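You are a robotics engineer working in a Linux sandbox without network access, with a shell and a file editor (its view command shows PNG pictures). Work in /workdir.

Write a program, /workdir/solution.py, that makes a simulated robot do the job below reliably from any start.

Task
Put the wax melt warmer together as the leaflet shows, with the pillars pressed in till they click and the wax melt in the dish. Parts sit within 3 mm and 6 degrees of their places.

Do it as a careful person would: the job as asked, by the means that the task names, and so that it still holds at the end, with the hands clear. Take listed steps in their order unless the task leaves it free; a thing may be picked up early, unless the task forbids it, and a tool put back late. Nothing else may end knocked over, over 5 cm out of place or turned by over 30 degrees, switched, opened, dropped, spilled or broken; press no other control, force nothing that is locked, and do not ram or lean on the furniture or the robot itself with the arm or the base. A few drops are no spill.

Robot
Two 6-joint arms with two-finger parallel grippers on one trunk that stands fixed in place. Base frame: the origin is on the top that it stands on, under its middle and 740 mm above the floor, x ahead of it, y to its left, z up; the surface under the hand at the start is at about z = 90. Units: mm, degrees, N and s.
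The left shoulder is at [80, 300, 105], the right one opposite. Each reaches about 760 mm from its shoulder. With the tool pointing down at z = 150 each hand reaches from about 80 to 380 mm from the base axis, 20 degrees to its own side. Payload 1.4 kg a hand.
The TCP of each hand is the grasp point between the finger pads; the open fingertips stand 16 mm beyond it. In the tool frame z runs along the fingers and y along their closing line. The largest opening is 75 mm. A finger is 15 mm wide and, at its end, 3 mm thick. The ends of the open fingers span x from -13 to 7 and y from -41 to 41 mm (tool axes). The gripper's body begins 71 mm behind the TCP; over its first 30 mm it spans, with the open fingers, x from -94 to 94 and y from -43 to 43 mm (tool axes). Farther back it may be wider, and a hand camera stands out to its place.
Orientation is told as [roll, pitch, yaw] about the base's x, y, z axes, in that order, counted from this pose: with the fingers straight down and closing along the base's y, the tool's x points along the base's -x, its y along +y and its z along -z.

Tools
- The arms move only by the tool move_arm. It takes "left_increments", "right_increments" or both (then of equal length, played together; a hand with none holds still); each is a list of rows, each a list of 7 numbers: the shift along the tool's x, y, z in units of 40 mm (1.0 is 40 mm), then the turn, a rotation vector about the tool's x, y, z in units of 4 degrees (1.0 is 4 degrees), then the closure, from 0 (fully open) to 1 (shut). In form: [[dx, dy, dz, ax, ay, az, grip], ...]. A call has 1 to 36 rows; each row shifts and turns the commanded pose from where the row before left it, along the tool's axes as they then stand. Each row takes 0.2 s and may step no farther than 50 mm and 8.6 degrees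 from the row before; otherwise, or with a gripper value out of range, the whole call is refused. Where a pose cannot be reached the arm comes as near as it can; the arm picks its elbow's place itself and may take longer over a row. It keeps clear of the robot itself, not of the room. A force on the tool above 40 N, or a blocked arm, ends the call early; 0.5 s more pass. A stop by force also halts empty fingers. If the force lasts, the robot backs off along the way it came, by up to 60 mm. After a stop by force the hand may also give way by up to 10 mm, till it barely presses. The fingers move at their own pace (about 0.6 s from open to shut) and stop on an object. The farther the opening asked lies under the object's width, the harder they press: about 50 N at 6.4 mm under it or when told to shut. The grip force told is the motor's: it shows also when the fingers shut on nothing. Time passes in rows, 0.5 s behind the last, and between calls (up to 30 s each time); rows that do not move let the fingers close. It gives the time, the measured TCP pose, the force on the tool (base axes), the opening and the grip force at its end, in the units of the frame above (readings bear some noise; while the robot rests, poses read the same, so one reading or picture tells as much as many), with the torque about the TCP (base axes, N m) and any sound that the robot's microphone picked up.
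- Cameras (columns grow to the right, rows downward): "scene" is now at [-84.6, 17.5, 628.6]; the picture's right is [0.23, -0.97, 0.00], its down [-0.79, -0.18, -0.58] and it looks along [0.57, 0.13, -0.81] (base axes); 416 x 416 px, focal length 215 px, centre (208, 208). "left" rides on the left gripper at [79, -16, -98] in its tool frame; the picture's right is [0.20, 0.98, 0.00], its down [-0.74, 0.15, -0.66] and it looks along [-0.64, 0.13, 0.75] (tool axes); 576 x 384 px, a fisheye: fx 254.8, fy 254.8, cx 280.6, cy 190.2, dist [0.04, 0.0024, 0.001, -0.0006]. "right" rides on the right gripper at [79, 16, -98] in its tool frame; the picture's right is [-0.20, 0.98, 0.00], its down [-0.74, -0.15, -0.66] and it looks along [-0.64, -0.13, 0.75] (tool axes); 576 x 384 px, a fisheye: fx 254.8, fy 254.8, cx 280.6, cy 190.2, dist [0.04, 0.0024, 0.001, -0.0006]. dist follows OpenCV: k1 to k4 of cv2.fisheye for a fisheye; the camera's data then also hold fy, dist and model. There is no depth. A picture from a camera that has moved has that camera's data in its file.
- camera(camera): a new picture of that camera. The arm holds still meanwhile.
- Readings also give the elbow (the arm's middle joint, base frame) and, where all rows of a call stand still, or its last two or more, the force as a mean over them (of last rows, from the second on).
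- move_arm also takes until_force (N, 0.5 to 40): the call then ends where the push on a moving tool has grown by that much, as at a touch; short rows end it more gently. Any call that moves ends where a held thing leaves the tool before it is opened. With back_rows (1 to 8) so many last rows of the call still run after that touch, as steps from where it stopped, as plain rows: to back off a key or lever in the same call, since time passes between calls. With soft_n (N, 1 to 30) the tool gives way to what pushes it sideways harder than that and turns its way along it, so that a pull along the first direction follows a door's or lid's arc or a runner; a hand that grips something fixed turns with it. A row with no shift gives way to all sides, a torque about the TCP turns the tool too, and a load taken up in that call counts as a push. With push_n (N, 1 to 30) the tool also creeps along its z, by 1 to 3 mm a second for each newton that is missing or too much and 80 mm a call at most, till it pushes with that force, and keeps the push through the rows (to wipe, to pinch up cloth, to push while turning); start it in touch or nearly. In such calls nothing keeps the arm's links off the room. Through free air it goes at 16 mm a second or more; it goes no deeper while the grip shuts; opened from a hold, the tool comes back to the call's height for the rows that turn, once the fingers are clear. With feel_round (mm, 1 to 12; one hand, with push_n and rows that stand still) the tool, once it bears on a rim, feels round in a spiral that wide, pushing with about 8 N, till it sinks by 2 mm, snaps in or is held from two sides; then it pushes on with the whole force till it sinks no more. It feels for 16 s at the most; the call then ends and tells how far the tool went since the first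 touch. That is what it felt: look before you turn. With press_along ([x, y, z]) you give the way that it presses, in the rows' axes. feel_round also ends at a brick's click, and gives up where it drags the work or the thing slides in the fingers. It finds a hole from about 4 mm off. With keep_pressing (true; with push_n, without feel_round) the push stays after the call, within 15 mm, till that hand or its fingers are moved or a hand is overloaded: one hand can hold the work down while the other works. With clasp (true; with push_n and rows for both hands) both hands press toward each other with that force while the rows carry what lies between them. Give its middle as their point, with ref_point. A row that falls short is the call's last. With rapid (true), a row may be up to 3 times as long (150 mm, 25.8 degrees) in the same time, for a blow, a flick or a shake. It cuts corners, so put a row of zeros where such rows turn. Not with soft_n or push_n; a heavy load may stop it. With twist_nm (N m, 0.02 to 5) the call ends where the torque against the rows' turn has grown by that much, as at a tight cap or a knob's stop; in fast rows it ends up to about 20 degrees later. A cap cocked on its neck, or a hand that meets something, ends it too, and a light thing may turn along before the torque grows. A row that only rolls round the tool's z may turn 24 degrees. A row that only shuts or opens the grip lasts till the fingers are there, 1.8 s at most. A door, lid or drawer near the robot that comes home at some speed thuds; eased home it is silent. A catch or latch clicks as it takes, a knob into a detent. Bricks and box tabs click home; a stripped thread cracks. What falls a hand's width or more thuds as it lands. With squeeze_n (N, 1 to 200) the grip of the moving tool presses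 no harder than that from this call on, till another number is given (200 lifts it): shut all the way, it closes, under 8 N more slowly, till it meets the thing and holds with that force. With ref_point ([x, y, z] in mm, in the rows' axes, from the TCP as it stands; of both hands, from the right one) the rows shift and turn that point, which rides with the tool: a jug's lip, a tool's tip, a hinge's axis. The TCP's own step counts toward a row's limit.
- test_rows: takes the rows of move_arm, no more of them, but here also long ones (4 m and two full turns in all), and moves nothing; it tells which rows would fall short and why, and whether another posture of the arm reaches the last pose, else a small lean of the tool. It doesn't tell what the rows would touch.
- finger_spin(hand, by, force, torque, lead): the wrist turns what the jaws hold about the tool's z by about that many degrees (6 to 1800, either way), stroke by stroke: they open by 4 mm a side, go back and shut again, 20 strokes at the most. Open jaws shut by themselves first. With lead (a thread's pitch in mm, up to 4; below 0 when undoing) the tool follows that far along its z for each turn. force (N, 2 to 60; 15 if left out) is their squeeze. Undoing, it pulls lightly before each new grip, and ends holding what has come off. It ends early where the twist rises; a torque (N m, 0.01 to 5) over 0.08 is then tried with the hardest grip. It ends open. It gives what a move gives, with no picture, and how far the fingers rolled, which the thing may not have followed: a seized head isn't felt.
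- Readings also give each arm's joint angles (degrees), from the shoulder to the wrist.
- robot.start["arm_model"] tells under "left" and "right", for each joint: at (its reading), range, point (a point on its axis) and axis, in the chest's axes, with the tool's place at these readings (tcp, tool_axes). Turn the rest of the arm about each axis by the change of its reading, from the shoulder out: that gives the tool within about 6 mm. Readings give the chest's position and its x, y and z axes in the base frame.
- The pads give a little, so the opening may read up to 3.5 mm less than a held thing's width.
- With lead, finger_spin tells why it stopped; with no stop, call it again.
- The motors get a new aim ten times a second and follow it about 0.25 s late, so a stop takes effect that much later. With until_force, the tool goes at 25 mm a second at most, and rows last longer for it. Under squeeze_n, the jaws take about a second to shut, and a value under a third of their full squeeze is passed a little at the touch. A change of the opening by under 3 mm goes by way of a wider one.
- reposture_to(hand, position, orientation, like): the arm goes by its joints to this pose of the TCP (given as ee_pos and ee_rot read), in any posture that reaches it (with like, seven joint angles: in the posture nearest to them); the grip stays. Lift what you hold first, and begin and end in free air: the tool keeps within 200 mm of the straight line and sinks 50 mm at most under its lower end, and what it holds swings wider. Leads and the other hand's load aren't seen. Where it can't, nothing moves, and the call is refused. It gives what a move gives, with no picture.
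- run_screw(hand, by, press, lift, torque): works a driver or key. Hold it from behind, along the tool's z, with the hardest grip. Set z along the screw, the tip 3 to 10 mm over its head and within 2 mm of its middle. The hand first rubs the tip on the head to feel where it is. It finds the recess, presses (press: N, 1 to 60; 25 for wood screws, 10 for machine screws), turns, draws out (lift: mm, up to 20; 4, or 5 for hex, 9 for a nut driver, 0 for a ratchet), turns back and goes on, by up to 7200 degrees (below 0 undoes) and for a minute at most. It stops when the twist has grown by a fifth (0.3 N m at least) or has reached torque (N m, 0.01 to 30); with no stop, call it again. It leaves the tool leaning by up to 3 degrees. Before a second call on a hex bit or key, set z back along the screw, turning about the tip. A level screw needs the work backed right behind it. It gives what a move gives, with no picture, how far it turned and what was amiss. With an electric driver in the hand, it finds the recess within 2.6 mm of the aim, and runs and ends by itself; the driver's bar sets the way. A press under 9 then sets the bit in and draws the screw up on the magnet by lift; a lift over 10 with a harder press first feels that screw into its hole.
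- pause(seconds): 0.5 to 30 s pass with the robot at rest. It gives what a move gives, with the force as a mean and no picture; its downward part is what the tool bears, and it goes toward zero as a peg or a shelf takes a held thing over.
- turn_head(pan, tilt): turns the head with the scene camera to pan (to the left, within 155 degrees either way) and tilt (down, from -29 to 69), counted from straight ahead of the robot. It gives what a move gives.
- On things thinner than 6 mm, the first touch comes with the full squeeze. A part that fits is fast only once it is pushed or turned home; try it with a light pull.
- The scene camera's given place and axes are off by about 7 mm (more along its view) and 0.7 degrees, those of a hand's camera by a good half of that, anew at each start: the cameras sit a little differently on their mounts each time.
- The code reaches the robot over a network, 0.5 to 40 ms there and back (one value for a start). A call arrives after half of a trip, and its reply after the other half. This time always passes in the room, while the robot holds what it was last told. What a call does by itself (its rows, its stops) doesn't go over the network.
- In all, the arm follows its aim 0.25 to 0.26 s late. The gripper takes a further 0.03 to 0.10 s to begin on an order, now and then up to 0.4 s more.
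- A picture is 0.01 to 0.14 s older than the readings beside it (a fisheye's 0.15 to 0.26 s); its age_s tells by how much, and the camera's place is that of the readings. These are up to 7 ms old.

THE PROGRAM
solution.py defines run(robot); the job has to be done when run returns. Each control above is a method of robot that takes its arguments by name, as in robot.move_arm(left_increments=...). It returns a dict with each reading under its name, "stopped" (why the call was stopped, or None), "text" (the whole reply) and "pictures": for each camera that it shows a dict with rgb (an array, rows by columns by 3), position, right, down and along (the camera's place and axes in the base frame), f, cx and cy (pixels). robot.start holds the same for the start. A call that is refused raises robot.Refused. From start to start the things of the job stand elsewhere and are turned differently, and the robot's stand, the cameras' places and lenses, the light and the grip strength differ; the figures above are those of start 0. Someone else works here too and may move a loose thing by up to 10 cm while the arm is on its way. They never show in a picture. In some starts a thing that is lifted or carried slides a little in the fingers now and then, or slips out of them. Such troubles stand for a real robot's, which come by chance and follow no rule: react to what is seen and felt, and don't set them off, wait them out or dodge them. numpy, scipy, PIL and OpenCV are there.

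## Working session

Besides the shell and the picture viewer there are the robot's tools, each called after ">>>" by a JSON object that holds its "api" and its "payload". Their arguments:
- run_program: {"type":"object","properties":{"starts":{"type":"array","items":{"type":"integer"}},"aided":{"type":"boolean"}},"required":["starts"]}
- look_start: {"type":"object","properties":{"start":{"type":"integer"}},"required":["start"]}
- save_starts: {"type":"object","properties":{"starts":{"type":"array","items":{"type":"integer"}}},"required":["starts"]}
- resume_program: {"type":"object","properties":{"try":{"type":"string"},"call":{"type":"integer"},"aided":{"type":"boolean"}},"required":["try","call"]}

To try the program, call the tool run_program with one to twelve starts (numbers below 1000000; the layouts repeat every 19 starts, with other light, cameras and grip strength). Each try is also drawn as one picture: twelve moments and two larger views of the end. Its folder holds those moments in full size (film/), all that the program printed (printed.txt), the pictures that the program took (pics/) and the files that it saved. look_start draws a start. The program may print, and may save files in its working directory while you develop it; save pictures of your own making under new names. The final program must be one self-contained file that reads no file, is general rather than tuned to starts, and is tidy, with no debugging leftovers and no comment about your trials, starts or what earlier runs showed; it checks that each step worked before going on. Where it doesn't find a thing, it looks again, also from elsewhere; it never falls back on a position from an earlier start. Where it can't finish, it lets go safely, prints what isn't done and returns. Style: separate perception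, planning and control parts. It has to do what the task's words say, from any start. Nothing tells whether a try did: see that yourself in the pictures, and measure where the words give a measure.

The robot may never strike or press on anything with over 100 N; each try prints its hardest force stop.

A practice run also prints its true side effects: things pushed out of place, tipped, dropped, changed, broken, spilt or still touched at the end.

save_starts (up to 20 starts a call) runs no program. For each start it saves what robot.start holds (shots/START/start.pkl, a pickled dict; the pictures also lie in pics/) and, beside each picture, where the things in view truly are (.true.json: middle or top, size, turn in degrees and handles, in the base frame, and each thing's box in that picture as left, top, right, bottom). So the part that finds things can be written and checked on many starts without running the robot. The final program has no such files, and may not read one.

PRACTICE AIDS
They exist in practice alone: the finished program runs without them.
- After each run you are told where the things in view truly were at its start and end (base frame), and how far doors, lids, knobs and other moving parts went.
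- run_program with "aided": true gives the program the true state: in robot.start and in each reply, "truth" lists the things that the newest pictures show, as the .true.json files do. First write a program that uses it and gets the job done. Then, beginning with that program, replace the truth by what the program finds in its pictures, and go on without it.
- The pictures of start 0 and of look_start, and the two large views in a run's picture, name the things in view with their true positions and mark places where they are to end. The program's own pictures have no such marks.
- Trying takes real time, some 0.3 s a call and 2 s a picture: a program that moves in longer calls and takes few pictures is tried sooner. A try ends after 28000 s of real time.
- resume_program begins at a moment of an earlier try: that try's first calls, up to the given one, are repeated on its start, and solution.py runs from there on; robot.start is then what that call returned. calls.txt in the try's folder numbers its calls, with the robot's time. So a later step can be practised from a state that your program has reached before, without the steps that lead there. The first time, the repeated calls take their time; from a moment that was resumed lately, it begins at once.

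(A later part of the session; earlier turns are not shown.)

```bash
cd /workdir && cat src/a_geometry.py src/b_vision.py
```

```text
"""Assembles the wax melt warmer: tealight, three pillars, ring, dish, wax melt.

Lengths are in mm and angles in degrees; poses are 4x4 matrices. The table top is z = 0.
The file runs from geometry over perception and planning to control and the job itself.
"""
import itertools
from contextlib import suppress
from dataclasses import dataclass
from types import SimpleNamespace

import cv2
import numpy as np
from scipy.linalg import block_diag
from scipy.spatial.transform import Rotation


# ======================================================================================
# Geometry
# ======================================================================================

def pose(position=(0.0, 0.0, 0.0), rotation=None):
    matrix = np.eye(4)
    matrix[:3, 3] = position
    if rotation is not None:
        matrix[:3, :3] = rotation
    return matrix


def turn(axis, angle):
    """Rotation matrix about the x (0), y (1) or z (2) axis."""
    c, s = np.cos(np.radians(angle)), np.sin(np.radians(angle))
    i, j = (axis + 1) % 3, (axis + 2) % 3
    matrix = np.eye(3)
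    matrix[i, i], matrix[i, j], matrix[j, i], matrix[j, j] = c, -s, s, c
    return matrix


def upright(x, y, z=0.0, yaw=0.0):
    return pose((x, y, z), turn(2, yaw))


def inverse(matrix):
    return pose(-matrix[:3, :3].T @ matrix[:3, 3], matrix[:3, :3].T)


def apply(matrix, points):
    return np.asarray(points, float) @ matrix[:3, :3].T + matrix[:3, 3]


def step_pose(step):
    """Pose of a step given as a shift and a rotation vector."""
    return pose(step[:3], cv2.Rodrigues(np.radians(np.asarray(step[3:], float)))[0])


def step_between(start, end):
    """The shift and rotation vector, in the axes of start, that lead to end."""
    change = inverse(start) @ end
    return np.r_[change[:3, 3], Rotation.from_matrix(change[:3, :3]).as_rotvec(degrees=True)]


def adjoint(matrix):
    """Carries small steps from a pose's own axes into the frame that the pose is given in."""
    carry = np.zeros((6, 6))
    carry[:3, :3] = carry[3:, 3:] = matrix[:3, :3]
    carry[:3, 3:] = np.radians(np.cross(matrix[:3, 3], matrix[:3, :3].T).T)
    return carry


def shifted(matrix, shift):
    return pose(matrix[:3, 3] + shift, matrix[:3, :3])


def raised(matrix, height):
    return shifted(matrix, (0.0, 0.0, height))


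def backed(tool, distance):
    return shifted(tool, -distance * tool[:3, 2])


def unit(vectors):
    vectors = np.asarray(vectors, float)
    return vectors / (np.linalg.norm(vectors, axis=-1, keepdims=True) + 1e-12)


def bearing(vector):
    return float(np.degrees(np.arctan2(vector[1], vector[0])))


def direction(angle):
    angle = np.radians(angle)
    return np.stack([np.cos(angle), np.sin(angle), np.zeros_like(angle)], -1)


def wrap(angle, period=360.0):
    return (angle + period / 2) % period - period / 2


def square_grid(reach, spacing):
    line = np.arange(-int(reach / spacing), int(reach / spacing) + 1) * spacing
    return np.stack(np.meshgrid(line, line, 0.0), -1).reshape(-1, 3)


def tilt_of(matrix):
    return float(np.degrees(np.arccos(np.clip(matrix[2, 2], -1, 1))))


class Solid:
    """A convex body, bounded by planes: a point is inside where normal . point <= offset."""

    def __init__(self, normals, offsets):
        length = np.linalg.norm(np.asarray(normals, float), axis=1)
        self.normals = np.asarray(normals, float) / length[:, None]
        self.offsets = np.asarray(offsets, float) / length

    @classmethod
    def box(cls, low, high):
        return cls(np.r_[np.eye(3), -np.eye(3)], np.r_[high, np.negative(low)])

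    @classmethod
    def cylinder(cls, radius, bottom, top):
        sides = 20 if radius > 20 else 10
        normals = np.r_[direction(np.arange(sides) * 360.0 / sides), [[0, 0, 1], [0, 0, -1]]]
        return cls(normals, np.r_[np.full(sides, radius), top, -bottom])

    def placed(self, where):
        normals = self.normals @ where[:3, :3].T
        return Solid(normals, self.offsets + normals @ where[:3, 3])

    def distance(self, points):
        """A lower bound of the points' distance from the body, negative inside it."""
        return (points @ self.normals.T - self.offsets).max(-1)

    def hides(self, eye, points, margin):
        """Tells for each point whether its line of sight passes through the grown body."""
        room = self.offsets + margin - self.normals @ eye
        rate = (points - eye) @ self.normals.T
        crossing = room / np.where(np.abs(rate) < 1e-9, 1e-9, rate)
        enters = np.where(rate <= -1e-9, crossing, 0.0).max(-1)
        leaves = np.where(rate > -1e-9, crossing, 1.0).min(-1)
        return np.maximum(enters, 0.0) < np.minimum(leaves, 1.0)


class Cup(Solid):
    """A body with a round hollow of some depth, whose mouth lies in the xy plane of a pose."""

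    def __init__(self, body, mouth, radius, depth):
        super().__init__(body.normals, body.offsets)
        self.mouth, self.radius, self.depth = mouth, radius, depth

    def placed(self, where):
        return Cup(super().placed(where), where @ self.mouth, self.radius, self.depth)

    def hides(self, eye, points, margin):
        near, far = apply(inverse(self.mouth), eye), apply(inverse(self.mouth), points)
        crossing = near + (far - near) * (near[2] / (near[2] - far[:, 2:] + 1e-9))
        through = np.maximum(np.hypot(crossing[:, 0], crossing[:, 1]), np.hypot(far[:, 0], far[:, 1])) < self.radius - margin
        return super().hides(eye, points, margin) & ~(through & (far[:, 2] > -self.depth - 2.0))


# ======================================================================================
# The arms: kinematics and the shape of a hand
# ======================================================================================

SIDES = {"left": 1.0, "right": -1.0}
POINTING_DOWN = np.diag([-1.0, 1.0, -1.0])
UPPER_ARM, FOREARM, WRIST_LINK = 264.0, (245.0, 60.0), 74.0
WRIST_TO_TCP = np.array([44.0, 0.0, 166.3])
JOINT_LOW = np.array([-140.0, -82.0, 26.0, -84.0, 10.0, -112.0])
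JOINT_HIGH = np.array([165.0, 112.0, 170.0, 85.0, 170.0, 112.0])
FULL_OPENING = 75.0


def shoulder(side):
    """Where the arm's first, upright axis passes the height of its second one."""
    return np.array([60.0, 300.0 * SIDES[side], 105.0])


def arm_chain(side, joints):
    """The tool's pose, and a point and the direction of each joint's axis."""
    sign = SIDES[side]
    links = ((2, -sign, 0, (20, 0, 0)), (1, 1, 0, (0, 0, UPPER_ARM)),
             (1, 1, 90, (FOREARM[0], 0, FOREARM[1])), (1, 1, 90, (0, 0, -WRIST_LINK)),
             (0, sign, 90, (0, 0, 0)), (2, sign, 0, (0, 0, 0)))
    point, rotation, points, axes = shoulder(side), np.eye(3), [], []
    for angle, (axis, sense, zero, link) in zip(joints, links):
        points.append(point)
        axes.append(sense * rotation[:, axis])
        rotation = rotation @ turn(axis, sense * (angle - zero))
        point = point + rotation @ link
    rotation = rotation @ POINTING_DOWN
    return pose(point + rotation @ WRIST_TO_TCP, rotation), np.array(points), np.array(axes)


def forward(side, joints):
    return arm_chain(side, joints)[0]


def joints_for(side, tool):
    """The elbow-up joint angles for a tool pose; a pose too far away gives a straight elbow."""
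    sign = SIDES[side]
    wrist = tool[:3, 3] - tool[:3, :3] @ WRIST_TO_TCP - shoulder(side)
    azimuth = bearing(wrist)
    local = turn(2, -azimuth) @ tool[:3, :3] @ POINTING_DOWN
    lean = np.arctan2(local[0, 2], local[2, 2])
    swing = np.degrees(np.arcsin(np.clip(-local[1, 2], -1, 1)))
    roll = np.degrees(np.arctan2(local[1, 0], local[1, 1]))
    out = np.hypot(wrist[0], wrist[1]) - 20.0 + WRIST_LINK * np.sin(lean)
    up = wrist[2] + WRIST_LINK * np.cos(lean)
    fore = np.hypot(*FOREARM)
    bend = np.arccos(np.clip((out ** 2 + up ** 2 - UPPER_ARM ** 2 - fore ** 2)
                             / (2 * UPPER_ARM * fore), -1, 1))
    rise = np.arctan2(up, out) + np.arctan2(fore * np.sin(bend), UPPER_ARM + fore * np.cos(bend))
    second = 90.0 - np.degrees(rise)
    third = np.degrees(bend + np.arctan2(FOREARM[1], FOREARM[0]))
    fourth = np.degrees(lean) + 180.0 - second - third
    return np.array([-sign * azimuth, second, third, fourth, 90.0 + sign * swing, sign * roll])


def hand_rotation(heading, pitch):
    """Fingers down, closing on a level line, and tipped by pitch toward heading."""
    return turn(2, heading) @ turn(1, -pitch) @ POINTING_DOWN


def hand_solids(opening):
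    """The two fingers and the gripper's body, in the tool frame."""
    solids = [Solid.box((-94, -66, -260), (14, 66, -60))]
    for sign in (-1, 1):
        finger = Solid([(0, -sign, 0), (1, 0, 0.04), (0, 0, 1), (0, 0, -1), (-1, 0, 0.81), (0, sign, 0.3)],
                       [0.0, 8.0, 16.5, 70.0, 17.5, 7.2])
        solids.append(finger.placed(pose((0, sign * opening / 2, 0))))
    return solids


def link_solids(side, joints):
    """The upper arm, the forearm and the wrist, in the base frame."""
    points = arm_chain(side, joints)[1]
    across = direction(90.0 - SIDES[side] * joints[0])
    solids = []
    for start, end, half in ((points[1], points[2], 42.0), (points[2], points[3], 55.0), (points[3], points[4], 40.0)):
        along = unit(end - start)
        link = Solid.box((-20.0, -half, -half), (np.linalg.norm(end - start) + half, half, half))
        solids.append(link.placed(pose(start, np.c_[along, across, np.cross(along, across)])))
    return solids


FIXED_SOLIDS = [Solid.cylinder(55.0, 0.0, 60.0), Solid.cylinder(30.0, 0.0, 250.0)] + [
    solid.placed(upright(*shoulder(side)[:2])) for side in SIDES
    for solid in (Solid.cylinder(55.0, 0.0, 140.0), Solid.box((-43.0, -107.0, 0.0), (43.0, 107.0, 25.0)))]


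# ======================================================================================
# Perception: pictures, the outlines of the parts, and fitting the one to the other
# ======================================================================================

TABLE_LEVEL = 190.0
# Weights of red, green, blue and warmth (red beyond blue) that give a value which is higher outside
# an edge than inside it. The last number is 1 where it may be either way round.
DARK = np.array([1 / 3, 1 / 3, 1 / 3, 0.0, 0.0])
EITHER = np.array([1 / 3, 1 / 3, 1 / 3, 0.0, 1.0])
WARM = np.array([0.0, 0.0, 0.0, -1.0, 0.0])
BRASS = np.array([0.0, -0.75, 1.0, 0.0, 0.0])
CREAM = np.array([-1.0, -0.4, 0.4, 0.0, 0.0])
PURPLE = np.array([-0.35, 1.0, -0.5, 0.0, 0.0])
WOOD = np.array([-0.8, 0.0, 1.0, 0.0, 0.0])
WEIGHTS, TWO_WAY = slice(9, 13), 13


class View:
    """One picture with its lens, balanced so that the table is a neutral grey.

    pose is where its camera is believed to be, and blockers are the robot's solids in its frame.
    """

    def __init__(self, picture):
        self.focal = picture["f"]
        self.centre = np.array([picture["cx"], picture["cy"]], float)
        self.distortion = picture["dist"] if picture.get("model") == "fisheye" else None
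        left, _, right = np.linalg.svd(np.c_[picture["right"], picture["down"], picture["along"]])
        self.told_pose = pose(picture["position"], left @ right)
        self.pose, self.camera, self.joints, self.fingers, self.blockers = self.told_pose, None, None, [], []
        self.image = np.asarray(picture["rgb"], np.float32)
        self.lit = cv2.erode((cv2.blur(self.image.max(2), (5, 5)) > 9).astype(np.uint8), np.ones((5, 5)),
                             borderValue=0)
        self.image = self.image * (TABLE_LEVEL / self._table_colour()).astype(np.float32)
        self.image = np.dstack([self.image, np.maximum(self.image[..., 0] - self.image[..., 2], 0.0)])
        self._slopes = {}

    def _table_colour(self):
        grid = np.stack(np.meshgrid(np.arange(100, 600, 10), np.arange(-200, 450, 10), 0), -1)
        pixels = self.project(apply(inverse(self.told_pose), grid.reshape(-1, 3)))
        pixels = pixels[self.shows(pixels)]
        colours = self.colours(pixels) if len(pixels) > 50 else self.image[self.lit > 0]
        colours = colours[np.ptp(colours, axis=1) <= 0.25 * colours.max(1)]
        level = colours.mean(1)
        low, high = np.percentile(level, (45, 80))
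        return colours[(level >= low) & (level <= high)].mean(0)

    def project(self, points):
        """Pixels of points given in the camera's frame."""
        across = np.hypot(points[..., 0], points[..., 1]) + 1e-9
        if self.distortion is None:
            radius = across / np.maximum(points[..., 2], 1e-3)
        else:
            angle = np.arctan2(across, points[..., 2])
            square, k = np.minimum(angle * angle, 2.5), self.distortion
            radius = angle * (1 + square * (k[0] + square * (k[1] + square * (k[2] + square * k[3]))))
        return self.centre + self.focal * points[..., :2] * (radius / across)[..., None]

    def pixels(self, points):
        """Pixels of points given in the base frame."""
        return self.project(apply(inverse(self.pose), points))

    def blockers_placed(self):
        return [solid.placed(self.pose) for solid in self.blockers]

    def shows(self, pixels):
        return self._sample(self.lit, pixels, cv2.INTER_NEAREST) > 0

    def channels(self, pixels):
        return self._sample(self.image, pixels, cv2.INTER_LINEAR)

    def colours(self, pixels):
        return self.channels(pixels)[..., :3]

    def bare(self, pixels):
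        """Tells which pixels look like the table, in light or shade."""
        colours = self.colours(pixels)
        level = colours.mean(-1)
        return (level > 0.5 * TABLE_LEVEL) & (np.ptp(colours, axis=-1) < 0.13 * level)

    def slopes(self, pixels, blur):
        """The colour steps across the picture's columns and rows, at a given scale."""
        if blur not in self._slopes:
            soft = cv2.GaussianBlur(self.image, (0, 0), blur)
            gain = np.hypot(blur, 0.9) * 2.5 / 8
            self._slopes[blur] = [cv2.Sobel(soft, -1, dx, 1 - dx, scale=gain) for dx in (1, 0)]
        return [self._sample(image, pixels, cv2.INTER_LINEAR) for image in self._slopes[blur]]

    @staticmethod
    def _sample(image, pixels, how):
        count = pixels.size // 2
        places = np.zeros((count // 256 + 1, 256, 2), np.float32)
        places.reshape(-1, 2)[:count] = np.clip(pixels, -9, 9999).reshape(-1, 2)
        values = cv2.remap(image, places, None, how).reshape(-1, *image.shape[2:])
        return values[:count].reshape(pixels.shape[:-1] + image.shape[2:])


def edge_rows(points, tangents, outward, colour, keep=None):
    """Edge points as rows of: position, tangent, outward direction, colour weights."""
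    rows = np.hstack([np.broadcast_to(part, (len(points), np.shape(part)[-1]))
                      for part in (points, tangents, outward, colour)])
    return rows if keep is None else rows[keep]


def moved_edges(where, rows):
    rotation = where[:3, :3].T
    return np.c_[apply(where, rows[:, :3]), rows[:, 3:6] @ rotation, rows[:, 6:9] @ rotation, rows[:, 9:]]


def rim_edges(eye, radius, height, colour, facing=(-1.0, 1.0), centre=(0.0, 0.0, 0.0), count=None):
    """Points of a level circle, where the wall under it faces the eye by a cosine in facing."""
    count = count or int(np.clip(radius * 2.0, 14, 84))
    outward = direction((np.arange(count) + 0.5) * 360.0 / count)
    points = outward * radius + centre + (0, 0, height)
    cosine = (unit(eye - points) * outward).sum(1)
    return edge_rows(points, np.cross((0, 0, 1), outward), outward, colour,
                     (cosine >= facing[0]) & (cosine < facing[1]))


def line_edges(start, end, outward, colour, spacing=3.5):
    start, end = np.asarray(start, float), np.asarray(end, float)
    count = max(int(np.linalg.norm(end - start) / spacing), 1)
    return edge_rows(start + np.outer((np.arange(count) + 0.5) / count, end - start),
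                     unit(end - start), outward, colour)


def wall_edges(eye, radius, bottom, top, colour):
    """The two straight sides of an upright cylinder as the eye sees them."""
    spread = np.degrees(np.arccos(min(radius / (np.hypot(*eye[:2]) + 1e-9), 1.0)))
    sides = direction(bearing(eye) + np.array([-spread, spread]))
    rows = np.vstack([line_edges(side * radius + (0, 0, bottom), side * radius + (0, 0, top), side, colour)
                      for side in sides])
    return rows if np.hypot(*eye[:2]) > radius + 0.3 * abs(eye[2] - top) else rows[:0]


def outline_edges(eye, radius, bottom, top, colour):
    """The whole silhouette of an upright cylinder."""
    far, near = (-1.0, -0.02), (0.02, 1.0)
    return np.vstack([rim_edges(eye, radius, top, colour, far if eye[2] > top else near),
                      rim_edges(eye, radius, bottom, colour, far if eye[2] < bottom else near),
                      wall_edges(eye, radius, bottom, top, colour)])


def box_edges(eye, low, high, colour):
    """The silhouette of a box."""
    bounds, axes, rows = np.array([low, high], float), np.eye(3), []
    for axis, first, second in itertools.product(range(3), (0, 1), (0, 1)):
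        faces = (((axis + 1) % 3, first), ((axis + 2) % 3, second))
        if sum((eye[k] - bounds[end, k]) * (end - 0.5) > 0 for k, end in faces) == 1:
            corner = sum(axes[k] * bounds[end, k] for k, end in faces)
            outward = unit(sum(axes[k] * (end - 0.5) for k, end in faces))
            rows.append(line_edges(corner + axes[axis] * (low[axis] + 3), corner + axes[axis] * (high[axis] - 3),
                                   outward, colour, 5.0))
    return np.vstack(rows)


def finger_edges(eye, opening):
    """The silhouette of the fingers' ends, in the tool frame."""
    back = ((7.02, 2.13, 17.01), (7.49, 7.01, -12.75), (8.01, 19.83, -44.87))
    pad = ((4.81, 0.0, 15.56), (-5.54, 0.0, 14.29), (-25.58, 0.0, -10.4))
    rows = []
    for sign in (-1, 1):
        for corners, outward in ((back, sign), (pad, -sign)):
            if corners is pad and sign * eye[1] > opening / 2 - 6:
                continue
            corners = np.array(corners) * (1, sign, 1) + (0, sign * opening / 2, 0)
            for start, end in zip(corners, corners[1:]):
                margin = 0.12 * (end - start)
                rows.append(line_edges(start + margin, end - margin, (0, outward, 0), DARK, 2.0))
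    return np.vstack(rows)


def edge_normals(view, points, tangents, outward):
    """Pixels of edge points given in the camera's frame, and their outward normals there."""
    pixels = view.project(points)
    along = unit(view.project(points + 0.3 * tangents) - pixels)
    normals = np.stack([-along[..., 1], along[..., 0]], -1)
    side = np.sign(((view.project(points + 0.3 * outward) - pixels) * normals).sum(-1))
    return pixels, normals * side[..., None]


def edge_scores(view, rows, rotations, positions, blur):
    """How well the edges meet the picture, from -1 to 1, for many poses in the camera's frame."""
    scores = []
    for first in range(0, len(positions), 4000):
        chunk = slice(first, first + 4000)
        turned = [np.einsum("gij,nj->gni", rotations[chunk].astype(np.float32),
                            rows[:, k:k + 3].astype(np.float32), optimize=True) for k in (0, 3, 6)]
        pixels, normals = edge_normals(view, turned[0] + positions[chunk, None].astype(np.float32), *turned[1:])
        across, down = [(slope * rows[:, WEIGHTS].astype(np.float32)).sum(-1) for slope in view.slopes(pixels, blur)]
        square = across * normals[..., 0] + down * normals[..., 1]
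        size = np.hypot(across, down) + 1e-6
        agreement = (square / size) ** 3 * size / (size + 10.0)
        agreement = np.where(rows[:, TWO_WAY] > 0, 1.3 * np.abs(agreement) - 0.3, agreement)
        scores.append((agreement * view.shows(pixels)).mean(1))
    return np.concatenate(scores)


def find_edges(view, rows, reach):
    """Looks along each normal for the nearest clear edge: its pixel, the normal, and its contrast."""
    pixels, normals = edge_normals(view, rows[:, :3], rows[:, 3:6], rows[:, 6:9])
    along = np.c_[-normals[:, 1], normals[:, 0]]
    offsets = np.arange(-reach - 1.25, reach + 1.26, 0.5)
    line = pixels[:, None] + normals[:, None] * offsets[:, None]
    profile = sum((view.channels(line + k * along[:, None]) * rows[:, None, WEIGHTS]).sum(-1) for k in (-1, 0, 1)) / 3
    rise = (profile[:, 3:] + profile[:, 2:-1] - profile[:, 1:-2] - profile[:, :-3]) / 2
    rise = np.where(rows[:, TWO_WAY, None] > 0, np.abs(rise), rise)
    middles = (offsets[3:] + offsets[:-3])[1:-1] / 2
    before, here, after = rise[:, :-2], rise[:, 1:-1], rise[:, 2:]
    peaks = np.where((here >= before) & (here >= after), here, 0.0)
    best = np.argmax(peaks * np.exp(-0.5 * (middles / reach) ** 2), 1)
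    pick = np.arange(len(rows)), best
    curve = np.minimum(before[pick] - 2 * here[pick] + after[pick], -1e-6)
    offset = middles[best] + 0.5 * np.clip(0.5 * (before[pick] - after[pick]) / curve, -1, 1)
    return pixels + normals * offset[:, None], normals, peaks[pick]


class Fit:
    """Fits the pose of a shape in the camera's frame to the edges in a view.

    edges_at gives the shape's visible edge rows for a pose. The fit starts at start and is held to
    expected by covariance, which is told as a step in the shape's own axes.
    """

    NOISE, HALO = 0.45, 0.2
    VAGUE = np.diag(np.array([50.0, 50.0, 50.0, 20.0, 20.0, 20.0]) ** -2)

    def __init__(self, view, edges_at, expected, covariance, start=None, reaches=(5, 4, 3, 2, 2), tolerance=1.0):
        self.pose = expected if start is None else start
        self.covariance, self.share, self.count, self.surprise = covariance, 0.0, 0, 0.0
        prior = np.zeros((7, 7))
        prior[:6, :6], prior[6, 6] = np.linalg.inv(covariance), self.HALO ** -2
        halo = 0.0
        for reach in reaches:
            rows = edges_at(self.pose)
            if len(rows) >= 8:
                rows = rows[view.shows(view.project(apply(self.pose, rows[:, :3])))]
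            if len(rows) < 8:
                return
            found, normals, contrast = find_edges(view, moved_edges(self.pose, rows), reach)
            trust = np.clip((contrast - 2.0) / 10.0, 0.0, 1.0)
            # Blur lets the bright side of an edge spread a little; the fit allows for that.
            spread = np.sign(rows[:, WEIGHTS][:, :3].sum(1)) * (1.0 - rows[:, TWO_WAY])

            def misfit(where):
                return ((view.project(apply(where, rows[:, :3])) - found) * normals).sum(1) + halo * spread

            for _ in range(3):
                error = misfit(self.pose)
                slope = np.c_[np.array([misfit(self.pose @ step_pose(0.01 * axis)) - error
                                        for axis in np.eye(6)]).T / 0.01, spread]
                weight = trust / (1 + (error / max(0.4 * tolerance ** 2, (reach - 1) / 3)) ** 2) / self.NOISE ** 2
                normal = slope.T @ (slope * weight[:, None]) + prior
                pull = prior @ np.r_[step_between(expected, self.pose), halo]
                step = -np.linalg.solve(normal, slope.T @ (weight * error) + pull)
                self.pose, halo = self.pose @ step_pose(step[:6]), halo + step[6]
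        self.rows, self.error = rows, misfit(self.pose)
        self.matched = (np.abs(self.error) < tolerance) & (contrast > 3.0)
        self.count, self.share = int(self.matched.sum()), float(self.matched.mean())
        self.covariance = np.linalg.inv(normal)[:6, :6]
        departure = step_between(expected, self.pose)
        self.surprise = float(np.sqrt(departure @ prior[:6, :6] @ departure))
        # What the picture says without the expectation: a step from the fitted pose, and its covariance.
        self.own_covariance = np.linalg.inv(np.linalg.inv(self.covariance) - prior[:6, :6] + self.VAGUE)
        self.own_step = self.own_covariance @ prior[:6, :6] @ departure
```

```bash
cd /workdir && cat src/d_calibration.py src/e_world.py
```

```text
# ======================================================================================
# Perception: learning from the pictures how far the robot's readings are off
# ======================================================================================

class Unknowns:
    """Some numbers to be estimated, each expected to be zero within its spread."""

    def __init__(self, spread):
        self.spread = np.asarray(spread, float)
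        self.values = np.zeros(len(self.spread))


class Spot(Unknowns):
    """The place where a thing has stood on the table for some pictures."""

    def __init__(self, guess, round_shape, spread=40.0):
        super().__init__((spread, spread, 0.05, 0.03, 0.03, 1.0 if round_shape else 10.0))
        self.guess = upright(guess[0, 3], guess[1, 3], 0.0, bearing(guess[:2, 0]))

    @property
    def pose(self):
        return self.guess @ step_pose(self.values)


class SceneCamera(Unknowns):
    """The head's camera sits a little differently than told."""

    NOISE = np.diag(np.array([1.5, 1.5, 4.0, 0.15, 0.15, 0.15]) ** 2)

    def __init__(self):
        super().__init__((6.0, 6.0, 10.0, 1.0, 1.0, 0.8))

    def place(self, view):
        """The camera's pose, its slopes over the unknowns, and its scatter from picture to picture."""
        return view.told_pose @ step_pose(self.values), np.eye(6), self.NOISE


class ArmModel(Unknowns):
    """An arm as it truly is: its footing, joint offsets, sag under its weight, and camera mount."""

    FOOTING, OFFSETS, SAG, MOUNT = slice(0, 6), slice(6, 12), slice(12, 18), slice(18, 24)
    PLAY = np.array([0.13, 0.06, 0.06, 0.08, 0.08, 0.15])
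    NOISE = np.diag(np.array([0.3, 0.3, 0.5, 0.1, 0.1, 0.1]) ** 2)

    def __init__(self, side, told_mount):
        super().__init__(np.r_[3.0, 3.0, 2.0, 0.4, 1.5, 0.3, np.full(6, 2.0),
                               0.01, 0.4, 1.0, 1.2, 1.0, 0.01, 2.5, 2.7, 5.0, 0.25, 0.25, 0.3])
        self.side, self.told_mount, self.refused = side, told_mount, []

    def balks_at(self, tool):
        """Tells whether the robot has refused to go to a pose much like this one."""
        return any(np.linalg.norm(step_between(tool, other) / np.repeat((30.0, 20.0), 3)) < 1.0 for other in self.refused)

    @property
    def mount(self):
        return self.told_mount @ step_pose(self.values[self.MOUNT])

    @property
    def footing(self):
        return pose(shoulder(self.side)) @ step_pose(self.values[self.FOOTING]) @ pose(-shoulder(self.side))

    @staticmethod
    def _levers(joints):
        """Roughly how much of the arm's weight bears on each joint."""
        upper, fore, hand, swing = np.sin(np.radians(
            [joints[1], joints[1] + joints[2] - 14.0, joints[1:4].sum() - 180.0, joints[4] - 90.0]))
        return np.array([0.0, upper + fore, fore, hand, swing, 0.0])

    def _bend(self, joints):
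        return self.values[self.OFFSETS] + self.values[self.SAG] * self._levers(joints)

    def tool(self, joints):
        """Where the tool truly is at these told joint angles."""
        return self.footing @ forward(self.side, joints + self._bend(joints))

    def joints(self, tool):
        """The told joint angles at which the tool is truly at this pose."""
        true = joints_for(self.side, inverse(self.footing) @ tool)
        return true - self._bend(true - self._bend(true))

    def place(self, view):
        """The camera's pose, its slopes over the unknowns, and its scatter from picture to picture."""
        tool, points, axes = arm_chain(self.side, view.joints + self._bend(view.joints))
        camera = tool @ self.mount
        carry = adjoint(inverse(camera))
        turns = carry @ np.c_[np.radians(np.cross(points, axes)), axes].T
        slopes = np.c_[carry @ adjoint(pose(shoulder(self.side))), turns, turns * self._levers(view.joints), np.eye(6)]
        return self.footing @ camera, slopes, (turns * self.PLAY ** 2) @ turns.T + self.NOISE


class Calibration:
    """A robust least-squares estimate of the cameras' errors and the things' spots from all sightings."""

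    FINGER_NOISE = np.diag(np.array([0.4, 0.4, 0.8, 0.2, 0.2, 0.2]) ** 2)

    def __init__(self, cameras):
        self.sightings, self.columns, self.covariance = [], {}, np.zeros((0, 0))
        for camera in cameras:
            self._enrol(camera)

    def _enrol(self, unknowns):
        first = len(self.covariance)
        self.columns[unknowns] = slice(first, first + len(unknowns.spread))
        self.covariance = block_diag(self.covariance, np.diag(unknowns.spread ** 2))

    def _predict(self, view, spot):
        """A spot's pose in the camera's frame, its slopes over all unknowns, and its scatter.

        With no spot it is the pose of the camera's own hand.
        """
        slopes = np.zeros((6, len(self.covariance)))
        if spot is None:
            seen = inverse(view.camera.mount)
            slopes[:, self.columns[view.camera]][:, ArmModel.MOUNT] = -adjoint(inverse(seen))
            return seen, slopes, self.FINGER_NOISE
        camera, camera_slopes, scatter = view.camera.place(view)
        seen = inverse(camera) @ spot.pose
        carry = adjoint(inverse(seen))
        slopes[:, self.columns[view.camera]] = -carry @ camera_slopes
        if spot in self.columns:
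            slopes[:, self.columns[spot]] = np.eye(6)
        return seen, slopes, carry @ scatter @ carry.T

    def expect(self, view, spot):
        """Where a spot should be seen in the camera's frame, and the covariance of that."""
        seen, slopes, scatter = self._predict(view, spot)
        if spot is not None and spot not in self.columns:
            scatter = scatter + np.diag(spot.spread ** 2)
        return seen, slopes @ self.covariance @ slopes.T + scatter

    def add(self, view, spot, fit):
        if spot is not None and spot not in self.columns:
            self._enrol(spot)
        stamp = SimpleNamespace(camera=view.camera, joints=view.joints, told_pose=view.told_pose)
        self.sightings.append((stamp, spot, fit.pose, fit.own_step, 3.0 * fit.own_covariance))
        for newest in (self.sightings[-1], None):
            self._improve(newest)

    def _improve(self, trusted):
        values = np.concatenate([unknowns.values for unknowns in self.columns])
        normal = np.diag(np.concatenate([unknowns.spread for unknowns in self.columns]) ** -2)
        pull = normal @ values
        for sighting in self.sightings:
            view, spot, fitted, step, covariance = sighting
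            seen, slopes, scatter = self._predict(view, spot)
            error = step_between(fitted, seen) - step
            weight = np.linalg.inv(covariance + scatter)
            if sighting is not trusted:
                weight = weight / (1.0 + error @ weight @ error / 15.0)
            normal += slopes.T @ weight @ slopes
            pull += slopes.T @ weight @ error
        self.covariance = np.linalg.inv(normal)
        values -= self.covariance @ pull
        for unknowns, columns in self.columns.items():
            unknowns.values = values[columns]


# ======================================================================================
# Perception: what stands where
# ======================================================================================

class Thing:
    """A part or a piece of furniture. If it stands on a holder, its pose is told in the holder's frame."""

    def __init__(self, shape, where, holder=None):
        self.shape, self.pose, self.holder, self.members, self.spot = shape, where, holder, [], None
        self.seated = self.seen = False

    @property
    def place(self):
        return self.holder.pose @ self.pose if self.holder else self.pose

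    def solids(self, without=None):
        return [part.shape.solid().placed(part.place) for part in [self] + self.members if part is not without]

    def edges(self, eye):
        """The edges of it and its members, in its frame, without those that they hide from each other."""
        parts = [(self.shape, np.eye(4))] + [(member.shape, member.pose) for member in self.members]
        solids = [shape.cover().placed(where) for shape, where in parts]
        rows = [moved_edges(where, shape.edges(apply(inverse(where), eye))) for shape, where in parts]
        return np.vstack([own[~hidden(eye, own[:, :3], solids[:k] + solids[k + 1:], 1.5)]
                          for k, own in enumerate(rows)])


def hidden(eye, points, solids, margin):
    result = np.zeros(len(points), bool)
    for solid in solids:
        result |= solid.hides(eye, points, margin)
    return result


def score_places(view, shape, centres):
    """How well a shape fits the view when it stands at each of centres, and its best yaw there."""
    scores, yaws = np.zeros(len(centres)), np.zeros(len(centres))
    tried = np.arange(len(centres))
    if shape.tint is not None:
        colours = view.colours(view.pixels(centres + (0, 0, shape.height)))
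        tried = tried[colours @ shape.tint[:3] < colours.mean(1) * (shape.tint.sum() - 0.12)]
    if not len(tried):
        return scores, yaws
    to_camera, eye = inverse(view.pose), view.pose[:3, 3]
    toward = eye - centres[tried]
    pixel = np.percentile(np.linalg.norm(toward, axis=1), 30) / view.focal
    blur = float(np.clip(np.round(1.2 * max(shape.spacing, shape.lever / 25.0) / pixel) / 2, 0.6, 4.0))
    bearings = np.degrees(np.arctan2(toward[:, 1], toward[:, 0]))
    facing = to_camera[:3, :3] @ Rotation.from_euler("z", bearings[:, None], degrees=True).as_matrix()
    typical_eye = np.array([np.median(np.hypot(toward[:, 0], toward[:, 1])), 0.0, eye[2]])
    by_turn = []
    for angle in shape.turns:
        rows = shape.outline(turn(2, -angle) @ typical_eye)
        rows = moved_edges(upright(0, 0, 0, angle), rows[::len(rows) // 45 + 1])
        by_turn.append(edge_scores(view, rows, facing, apply(to_camera, centres[tried]), blur))
    scores[tried], yaws[tried] = np.max(by_turn, 0), bearings + np.take(shape.turns, np.argmax(by_turn, 0))
    if shape is not LEAFLET:
        likely = scores > 0.1
        around = direction(np.arange(0.0, 360.0, 22.5)) * (shape.radius + 10.0) + (0, 0, shape.height / 2)
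        scores[likely] *= np.minimum(view.bare(view.pixels(centres[likely, None] + around)).mean(1) / 0.75, 1.0)
    return scores, yaws


def within_reach(points):
    """Tells which points of the table lie before the robot and could be reached by an arm."""
    reach = np.min([np.linalg.norm(points[:, :2] - shoulder(side)[:2], axis=1) for side in SIDES], 0)
    return (reach > 70.0) & (reach < 680.0) & (points[:, 0] > 20.0) & (np.hypot(points[:, 0], points[:, 1]) > 70.0)


class World:
    """Keeps the things, finds them in views and learns the robot's errors from each sighting."""

    GOOD_SHARE, GOOD_COUNT, MOST_SURPRISE = 0.55, 16, 5.0

    def __init__(self, cameras):
        self.things, self.calibration = {}, Calibration(cameras)

    def solids(self, without=None):
        return [solid for thing in self.things.values() for solid in thing.solids(without)]

    def add(self, part):
        if part.holder:
            part.holder.members.append(part)
        else:
            self.things[part.shape] = part

    def remove(self, part):
        if part.holder:
            part.holder.members.remove(part)
        else:
            del self.things[part.shape]

    def parts(self, shape):
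        return [part for thing in self.things.values() for part in [thing] + thing.members if part.shape is shape]

    def place(self, view):
        view.pose = view.camera.place(view)[0]

    def sight_fingers(self, view, opening):
        """Learns from the open fingers in a view how the camera sits on its hand."""
        expected, covariance = self.calibration.expect(view, None)
        rows = finger_edges(inverse(expected)[:3, 3], opening)
        places = np.vstack([square_grid(10.0, 1.25) + (0, 0, depth) for depth in range(-15, 16, 3)]) + expected[:3, 3]
        scores = edge_scores(view, rows, np.broadcast_to(expected[:3, :3], (len(places), 3, 3)), places, 2.5)
        fit = Fit(view, lambda where: rows, expected, covariance, pose(places[scores.argmax()], expected[:3, :3]))
        if fit.share < 0.8 or fit.surprise > self.MOST_SURPRISE:
            return False
        self.calibration.add(view, None, fit)
        return True

    def sight_held(self, view, load):
        """Fits a part in the fingers, also if it has slid or turned there. Gives the fit, if any."""
        to_camera, carry = inverse(view.camera.mount), adjoint(inverse(load.gripped))
        around = view.fingers + [solid.placed(inverse(view.pose)) for solid in self.solids()]

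        def edges_at(where):
            rows = load.shape.edges(inverse(where)[:3, 3])
            return rows[~hidden(np.zeros(3), apply(where, rows[:, :3]), around, 0.5)]

        def fitted(expected, spread):
            return Fit(view, edges_at, to_camera @ expected, (carry * np.square(spread)) @ carry.T,
                       reaches=(3, 3, 2, 2), tolerance=load.shape.tolerance)

        fit = fitted(load.gripped, load.spread)
        down = -(view.pose @ to_camera)[2, :3] * (1.0, 0.0, 1.0)
        sinks = np.arange(-5.0, 1.1) if load.borne else np.arange(-3.0, 12.1)
        slips = np.array(list(itertools.product(sinks, np.arange(-3.0, 3.1), np.arange(-20.0, 20.1))))
        pinch = pose((0.0, 0.0, 10.0))
        turned = {angle: pinch @ pose(rotation=turn(1, angle)) @ inverse(pinch) @ load.gripped for angle in set(slips[:, 2])}
        slid = np.array([turned[angle] for angle in slips[:, 2]])
        slid[:, :3, 3] += np.outer(slips[:, 0], down) + np.outer(slips[:, 1], np.cross((0, 1, 0), down))
        seen = to_camera @ slid
        scores = edge_scores(view, edges_at(to_camera @ load.gripped), seen[:, :3, :3], seen[:, :3, 3], 1.0)
        guess = slid[np.argmax(scores - np.abs(slips) @ (0.003, 0.012, 0.003))]
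        other = fitted(guess, load.spread)
        if other.count > 1.1 * fit.count + 2 and other.share > fit.share and self._good(other):
            fit, load.gripped = other, view.camera.mount @ other.pose
        if not self._good(fit):
            return None
        load.pose = view.camera.mount @ fit.pose
        return fit

    def sight_member(self, view, member):
        """Fits one member on its own, just after its holder was sighted. Gives its pose in the holder's frame."""
        to_camera = inverse(view.pose)
        around = [solid.placed(to_camera) for solid in self.solids(without=member)] + view.blockers
        middle = apply(to_camera @ member.place, (0.0, 0.0, member.shape.height - 1.0))
        around = [solid for solid in around if solid.distance(middle) > 0.0 or isinstance(solid, Cup)]

        def edges_at(where):
            rows = member.shape.edges(inverse(where)[:3, 3])
            return rows[~hidden(np.zeros(3), apply(where, rows[:, :3]), around, 1.5)]

        expected = to_camera @ member.place
        for start, spread in ((expected, (1.0, 1.0, 0.4, 0.4, 0.4, 1.0)),
                              (self._slide(view, edges_at, expected, 10.0), (5.0, 5.0, 1.5, 2.0, 2.0, 2.0))):
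            fit = Fit(view, edges_at, expected, np.diag(spread) ** 2, start, tolerance=member.shape.tolerance)
            if self._good(fit):
                return inverse(member.holder.pose) @ view.pose @ fit.pose
        return None

    def _good(self, fit):
        return fit.share >= self.GOOD_SHARE and fit.count >= self.GOOD_COUNT and fit.surprise <= self.MOST_SURPRISE

    def locate(self, view, thing):
        """Finds a thing in a view, where it was or wherever nearby it has been moved to."""
        return bool(self.sight(view, thing)
                    or self.discover([view], thing.shape, 2.0, centre=thing.pose[:3, 3], reach=150.0, slack=0.0))

    def take_stock(self, views, shapes, leniency):
        """Finds each shape in views from all round: where it was, near there, or anywhere on the table."""
        for shape in shapes:
            usable = [view for view in views if shape is not LEAFLET or view.joints is None]
            thing = self.things.get(shape)
            if thing:
                nearest = sorted(usable, key=lambda view: np.linalg.norm(view.pose[:3, 3] - thing.pose[:3, 3]))
                if (sum(self.sight(view, thing) is not None for view in nearest) >= min(len(usable) - 1, 2)
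                        or self.discover(usable, shape, 2.0, centre=thing.pose[:3, 3], reach=150.0, slack=shape.slack)):
                    continue
            self.discover(usable, shape, leniency, slack=shape.slack)
        for thing in self.things.values():
            thing.pose = thing.spot.pose if thing.spot else thing.pose

    def discover(self, views, shape, leniency=1.0, **region):
        """Searches the views for a shape and keeps the first find that bears a closer fit."""
        for merit, where in self.search(views, shape, **region):
            if merit * leniency < shape.least_merit:
                break
            thing = self.things.get(shape) or Thing(shape, where)
            if shape is RACK and shape not in self.things:
                thing.members = [Thing(PILLAR, slot, thing) for slot in RACK.slots]
            yaw = bearing(thing.pose[:2, 0])
            if len(shape.turns) > 1:
                yaw += wrap(bearing(where[:2, 0]) - yaw, shape.period)
            where = upright(where[0, 3], where[1, 3], 0.0, yaw)
            found = False
            for view in sorted(views, key=lambda view: np.linalg.norm(view.pose[:3, 3] - where[:3, 3])):
                found = self.sight(view, thing, None if found else where) is not None or found
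            if found:
                self.things[shape], thing.pose = thing, thing.spot.pose if len(views) > 1 else thing.pose
                return thing
        return None

    def search(self, views, shape, centre=(350.0, 50.0, 0.0), reach=560.0, slack=6.0):
        """The likeliest places of a shape on the table, over all views, as scores and poses."""
        grid = square_grid(reach, shape.spacing) + (centre[0], centre[1], 0.0)
        side, grow = int(round(len(grid) ** 0.5)), 2 * int(slack / shape.spacing) + 1
        others = [solid for thing in self.things.values() if thing.shape is not shape for solid in thing.solids()]
        free = np.flatnonzero(within_reach(grid))
        for solid in others:
            free = free[solid.distance(grid[free] + (0, 0, 4.0)) > -2.0]
        total, count, best, yaws, first, second = np.zeros((6, len(grid)))
        for view in views:
            self.place(view)
            tops = grid[free] + (0, 0, shape.height)
            shown = view.shows(view.pixels(tops))
            seen = free[shown][~hidden(view.pose[:3, 3], tops[shown], others + view.blockers_placed(), 2.0)]
            scores = np.zeros(len(grid))
            scores[seen], turned = score_places(view, shape, grid[seen])
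            yaws[seen] = np.where(scores[seen] > best[seen], turned, yaws[seen])
            best = np.maximum(best, scores)
            scores = cv2.dilate(scores.reshape(side, side), np.ones((grow, grow))).ravel()
            first, second = np.maximum(first, scores), np.maximum(second, np.minimum(first, scores))
            total[seen] += scores[seen]
            count[seen] += 1
        merit, found = (total / (count + 0.3) + np.where(count > 1, second, 0.7 * first)) / 2, []
        while len(found) < 4 and merit.max() > 0.1:
            away = np.linalg.norm(grid - grid[merit.argmax()], axis=1)
            index = np.argmax(np.where(away <= 1.5 * slack + shape.spacing, best, 0.0))
            found.append((float(merit.max()), upright(*grid[index], yaws[index])))
            merit[away < shape.radius + 2 * slack + 10.0] = 0.0
        return found

    def visible_edges(self, view, thing):
        """A function that gives the edges of a thing that the view can show at a pose in its frame."""
        to_camera = inverse(view.pose)
        solids = [solid.placed(to_camera) for other in self.things.values() if other is not thing
                  for solid in other.solids()] + view.blockers

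        def edges_at(where):
            rows = thing.edges(inverse(where)[:3, 3])
            return rows[~hidden(np.zeros(3), apply(where, rows[:, :3]), solids, 2.5)]
        return edges_at

    def sight(self, view, thing, guess=None):
        """Fits a thing near its last place, or near guess, and notes where it is. Gives the fit, if any."""
        self.place(view)
        round_shape = thing.shape.period is None
        edges_at = self.visible_edges(view, thing)
        known = thing.spot if guess is None else None
        spot = known or Spot(thing.pose if guess is None else guess, round_shape, 4.0)
        expected, covariance = self.calibration.expect(view, spot)
        start = self._slide(view, edges_at, expected, np.clip(3 * np.sqrt(covariance[:2, :2].trace()), 6.0, 60.0))
        if start is None:
            return None
        if not round_shape:
            start = self._spin(view, thing, edges_at, start)
        for spot in ([known] if known else []) + [Spot(view.pose @ start, round_shape)]:
            fit = Fit(view, edges_at, *self.calibration.expect(view, spot), start=start, tolerance=thing.shape.tolerance)
            if self._good(fit):
                self.calibration.add(view, spot, fit)
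                self.place(view)
                thing.spot, thing.pose = spot, view.pose @ fit.pose
                return fit
        return None

    @staticmethod
    def _slide(view, edges_at, where, reach):
        """Slides a pose over the table to where its edges meet the picture best."""
        rows = edges_at(where)
        if len(rows) < 12:
            return None
        pixel = np.linalg.norm(where[:3, 3]) / view.focal
        blur = 1.5 if reach < 15 * pixel else 2.5
        places = apply(where, square_grid(reach, max(blur * pixel * 0.8, reach / 25)))
        scores = edge_scores(view, rows[::len(rows) // 120 + 1],
                             np.broadcast_to(where[:3, :3], (len(places), 3, 3)), places, blur)
        return pose(places[scores.argmax()], where[:3, :3])

    @staticmethod
    def _spin(view, thing, edges_at, where):
        """Turns a pose to the yaw at which its edges meet the picture best."""
        if thing.shape in (BASE, RING):
            where = Fit(view, edges_at, where, np.diag([5.0, 5.0, 3.0, 1.0, 1.0, 0.1]) ** 2, reaches=(4, 3)).pose
        half = 60.0 if thing.shape in (BASE, RING) else 12.0
        eye = inverse(where)[:3, 3]
        rows = [thing.shape.marks(eye) if half > 12 else thing.shape.edges(eye)]
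        rows += [moved_edges(member.pose, member.shape.edges(apply(inverse(member.pose), eye)))
                 for member in thing.members if member.shape is PILLAR]
        angles = np.arange(-half, half, 1.0)
        spins = where[:3, :3] @ Rotation.from_euler("z", angles[:, None], degrees=True).as_matrix()
        scores = edge_scores(view, np.vstack(rows), spins, np.broadcast_to(where[:3, 3], (len(angles), 3)), 1.0)
        return pose(where[:3, 3], spins[np.argmax(scores - 0.03 * np.abs(angles) / half)])
```

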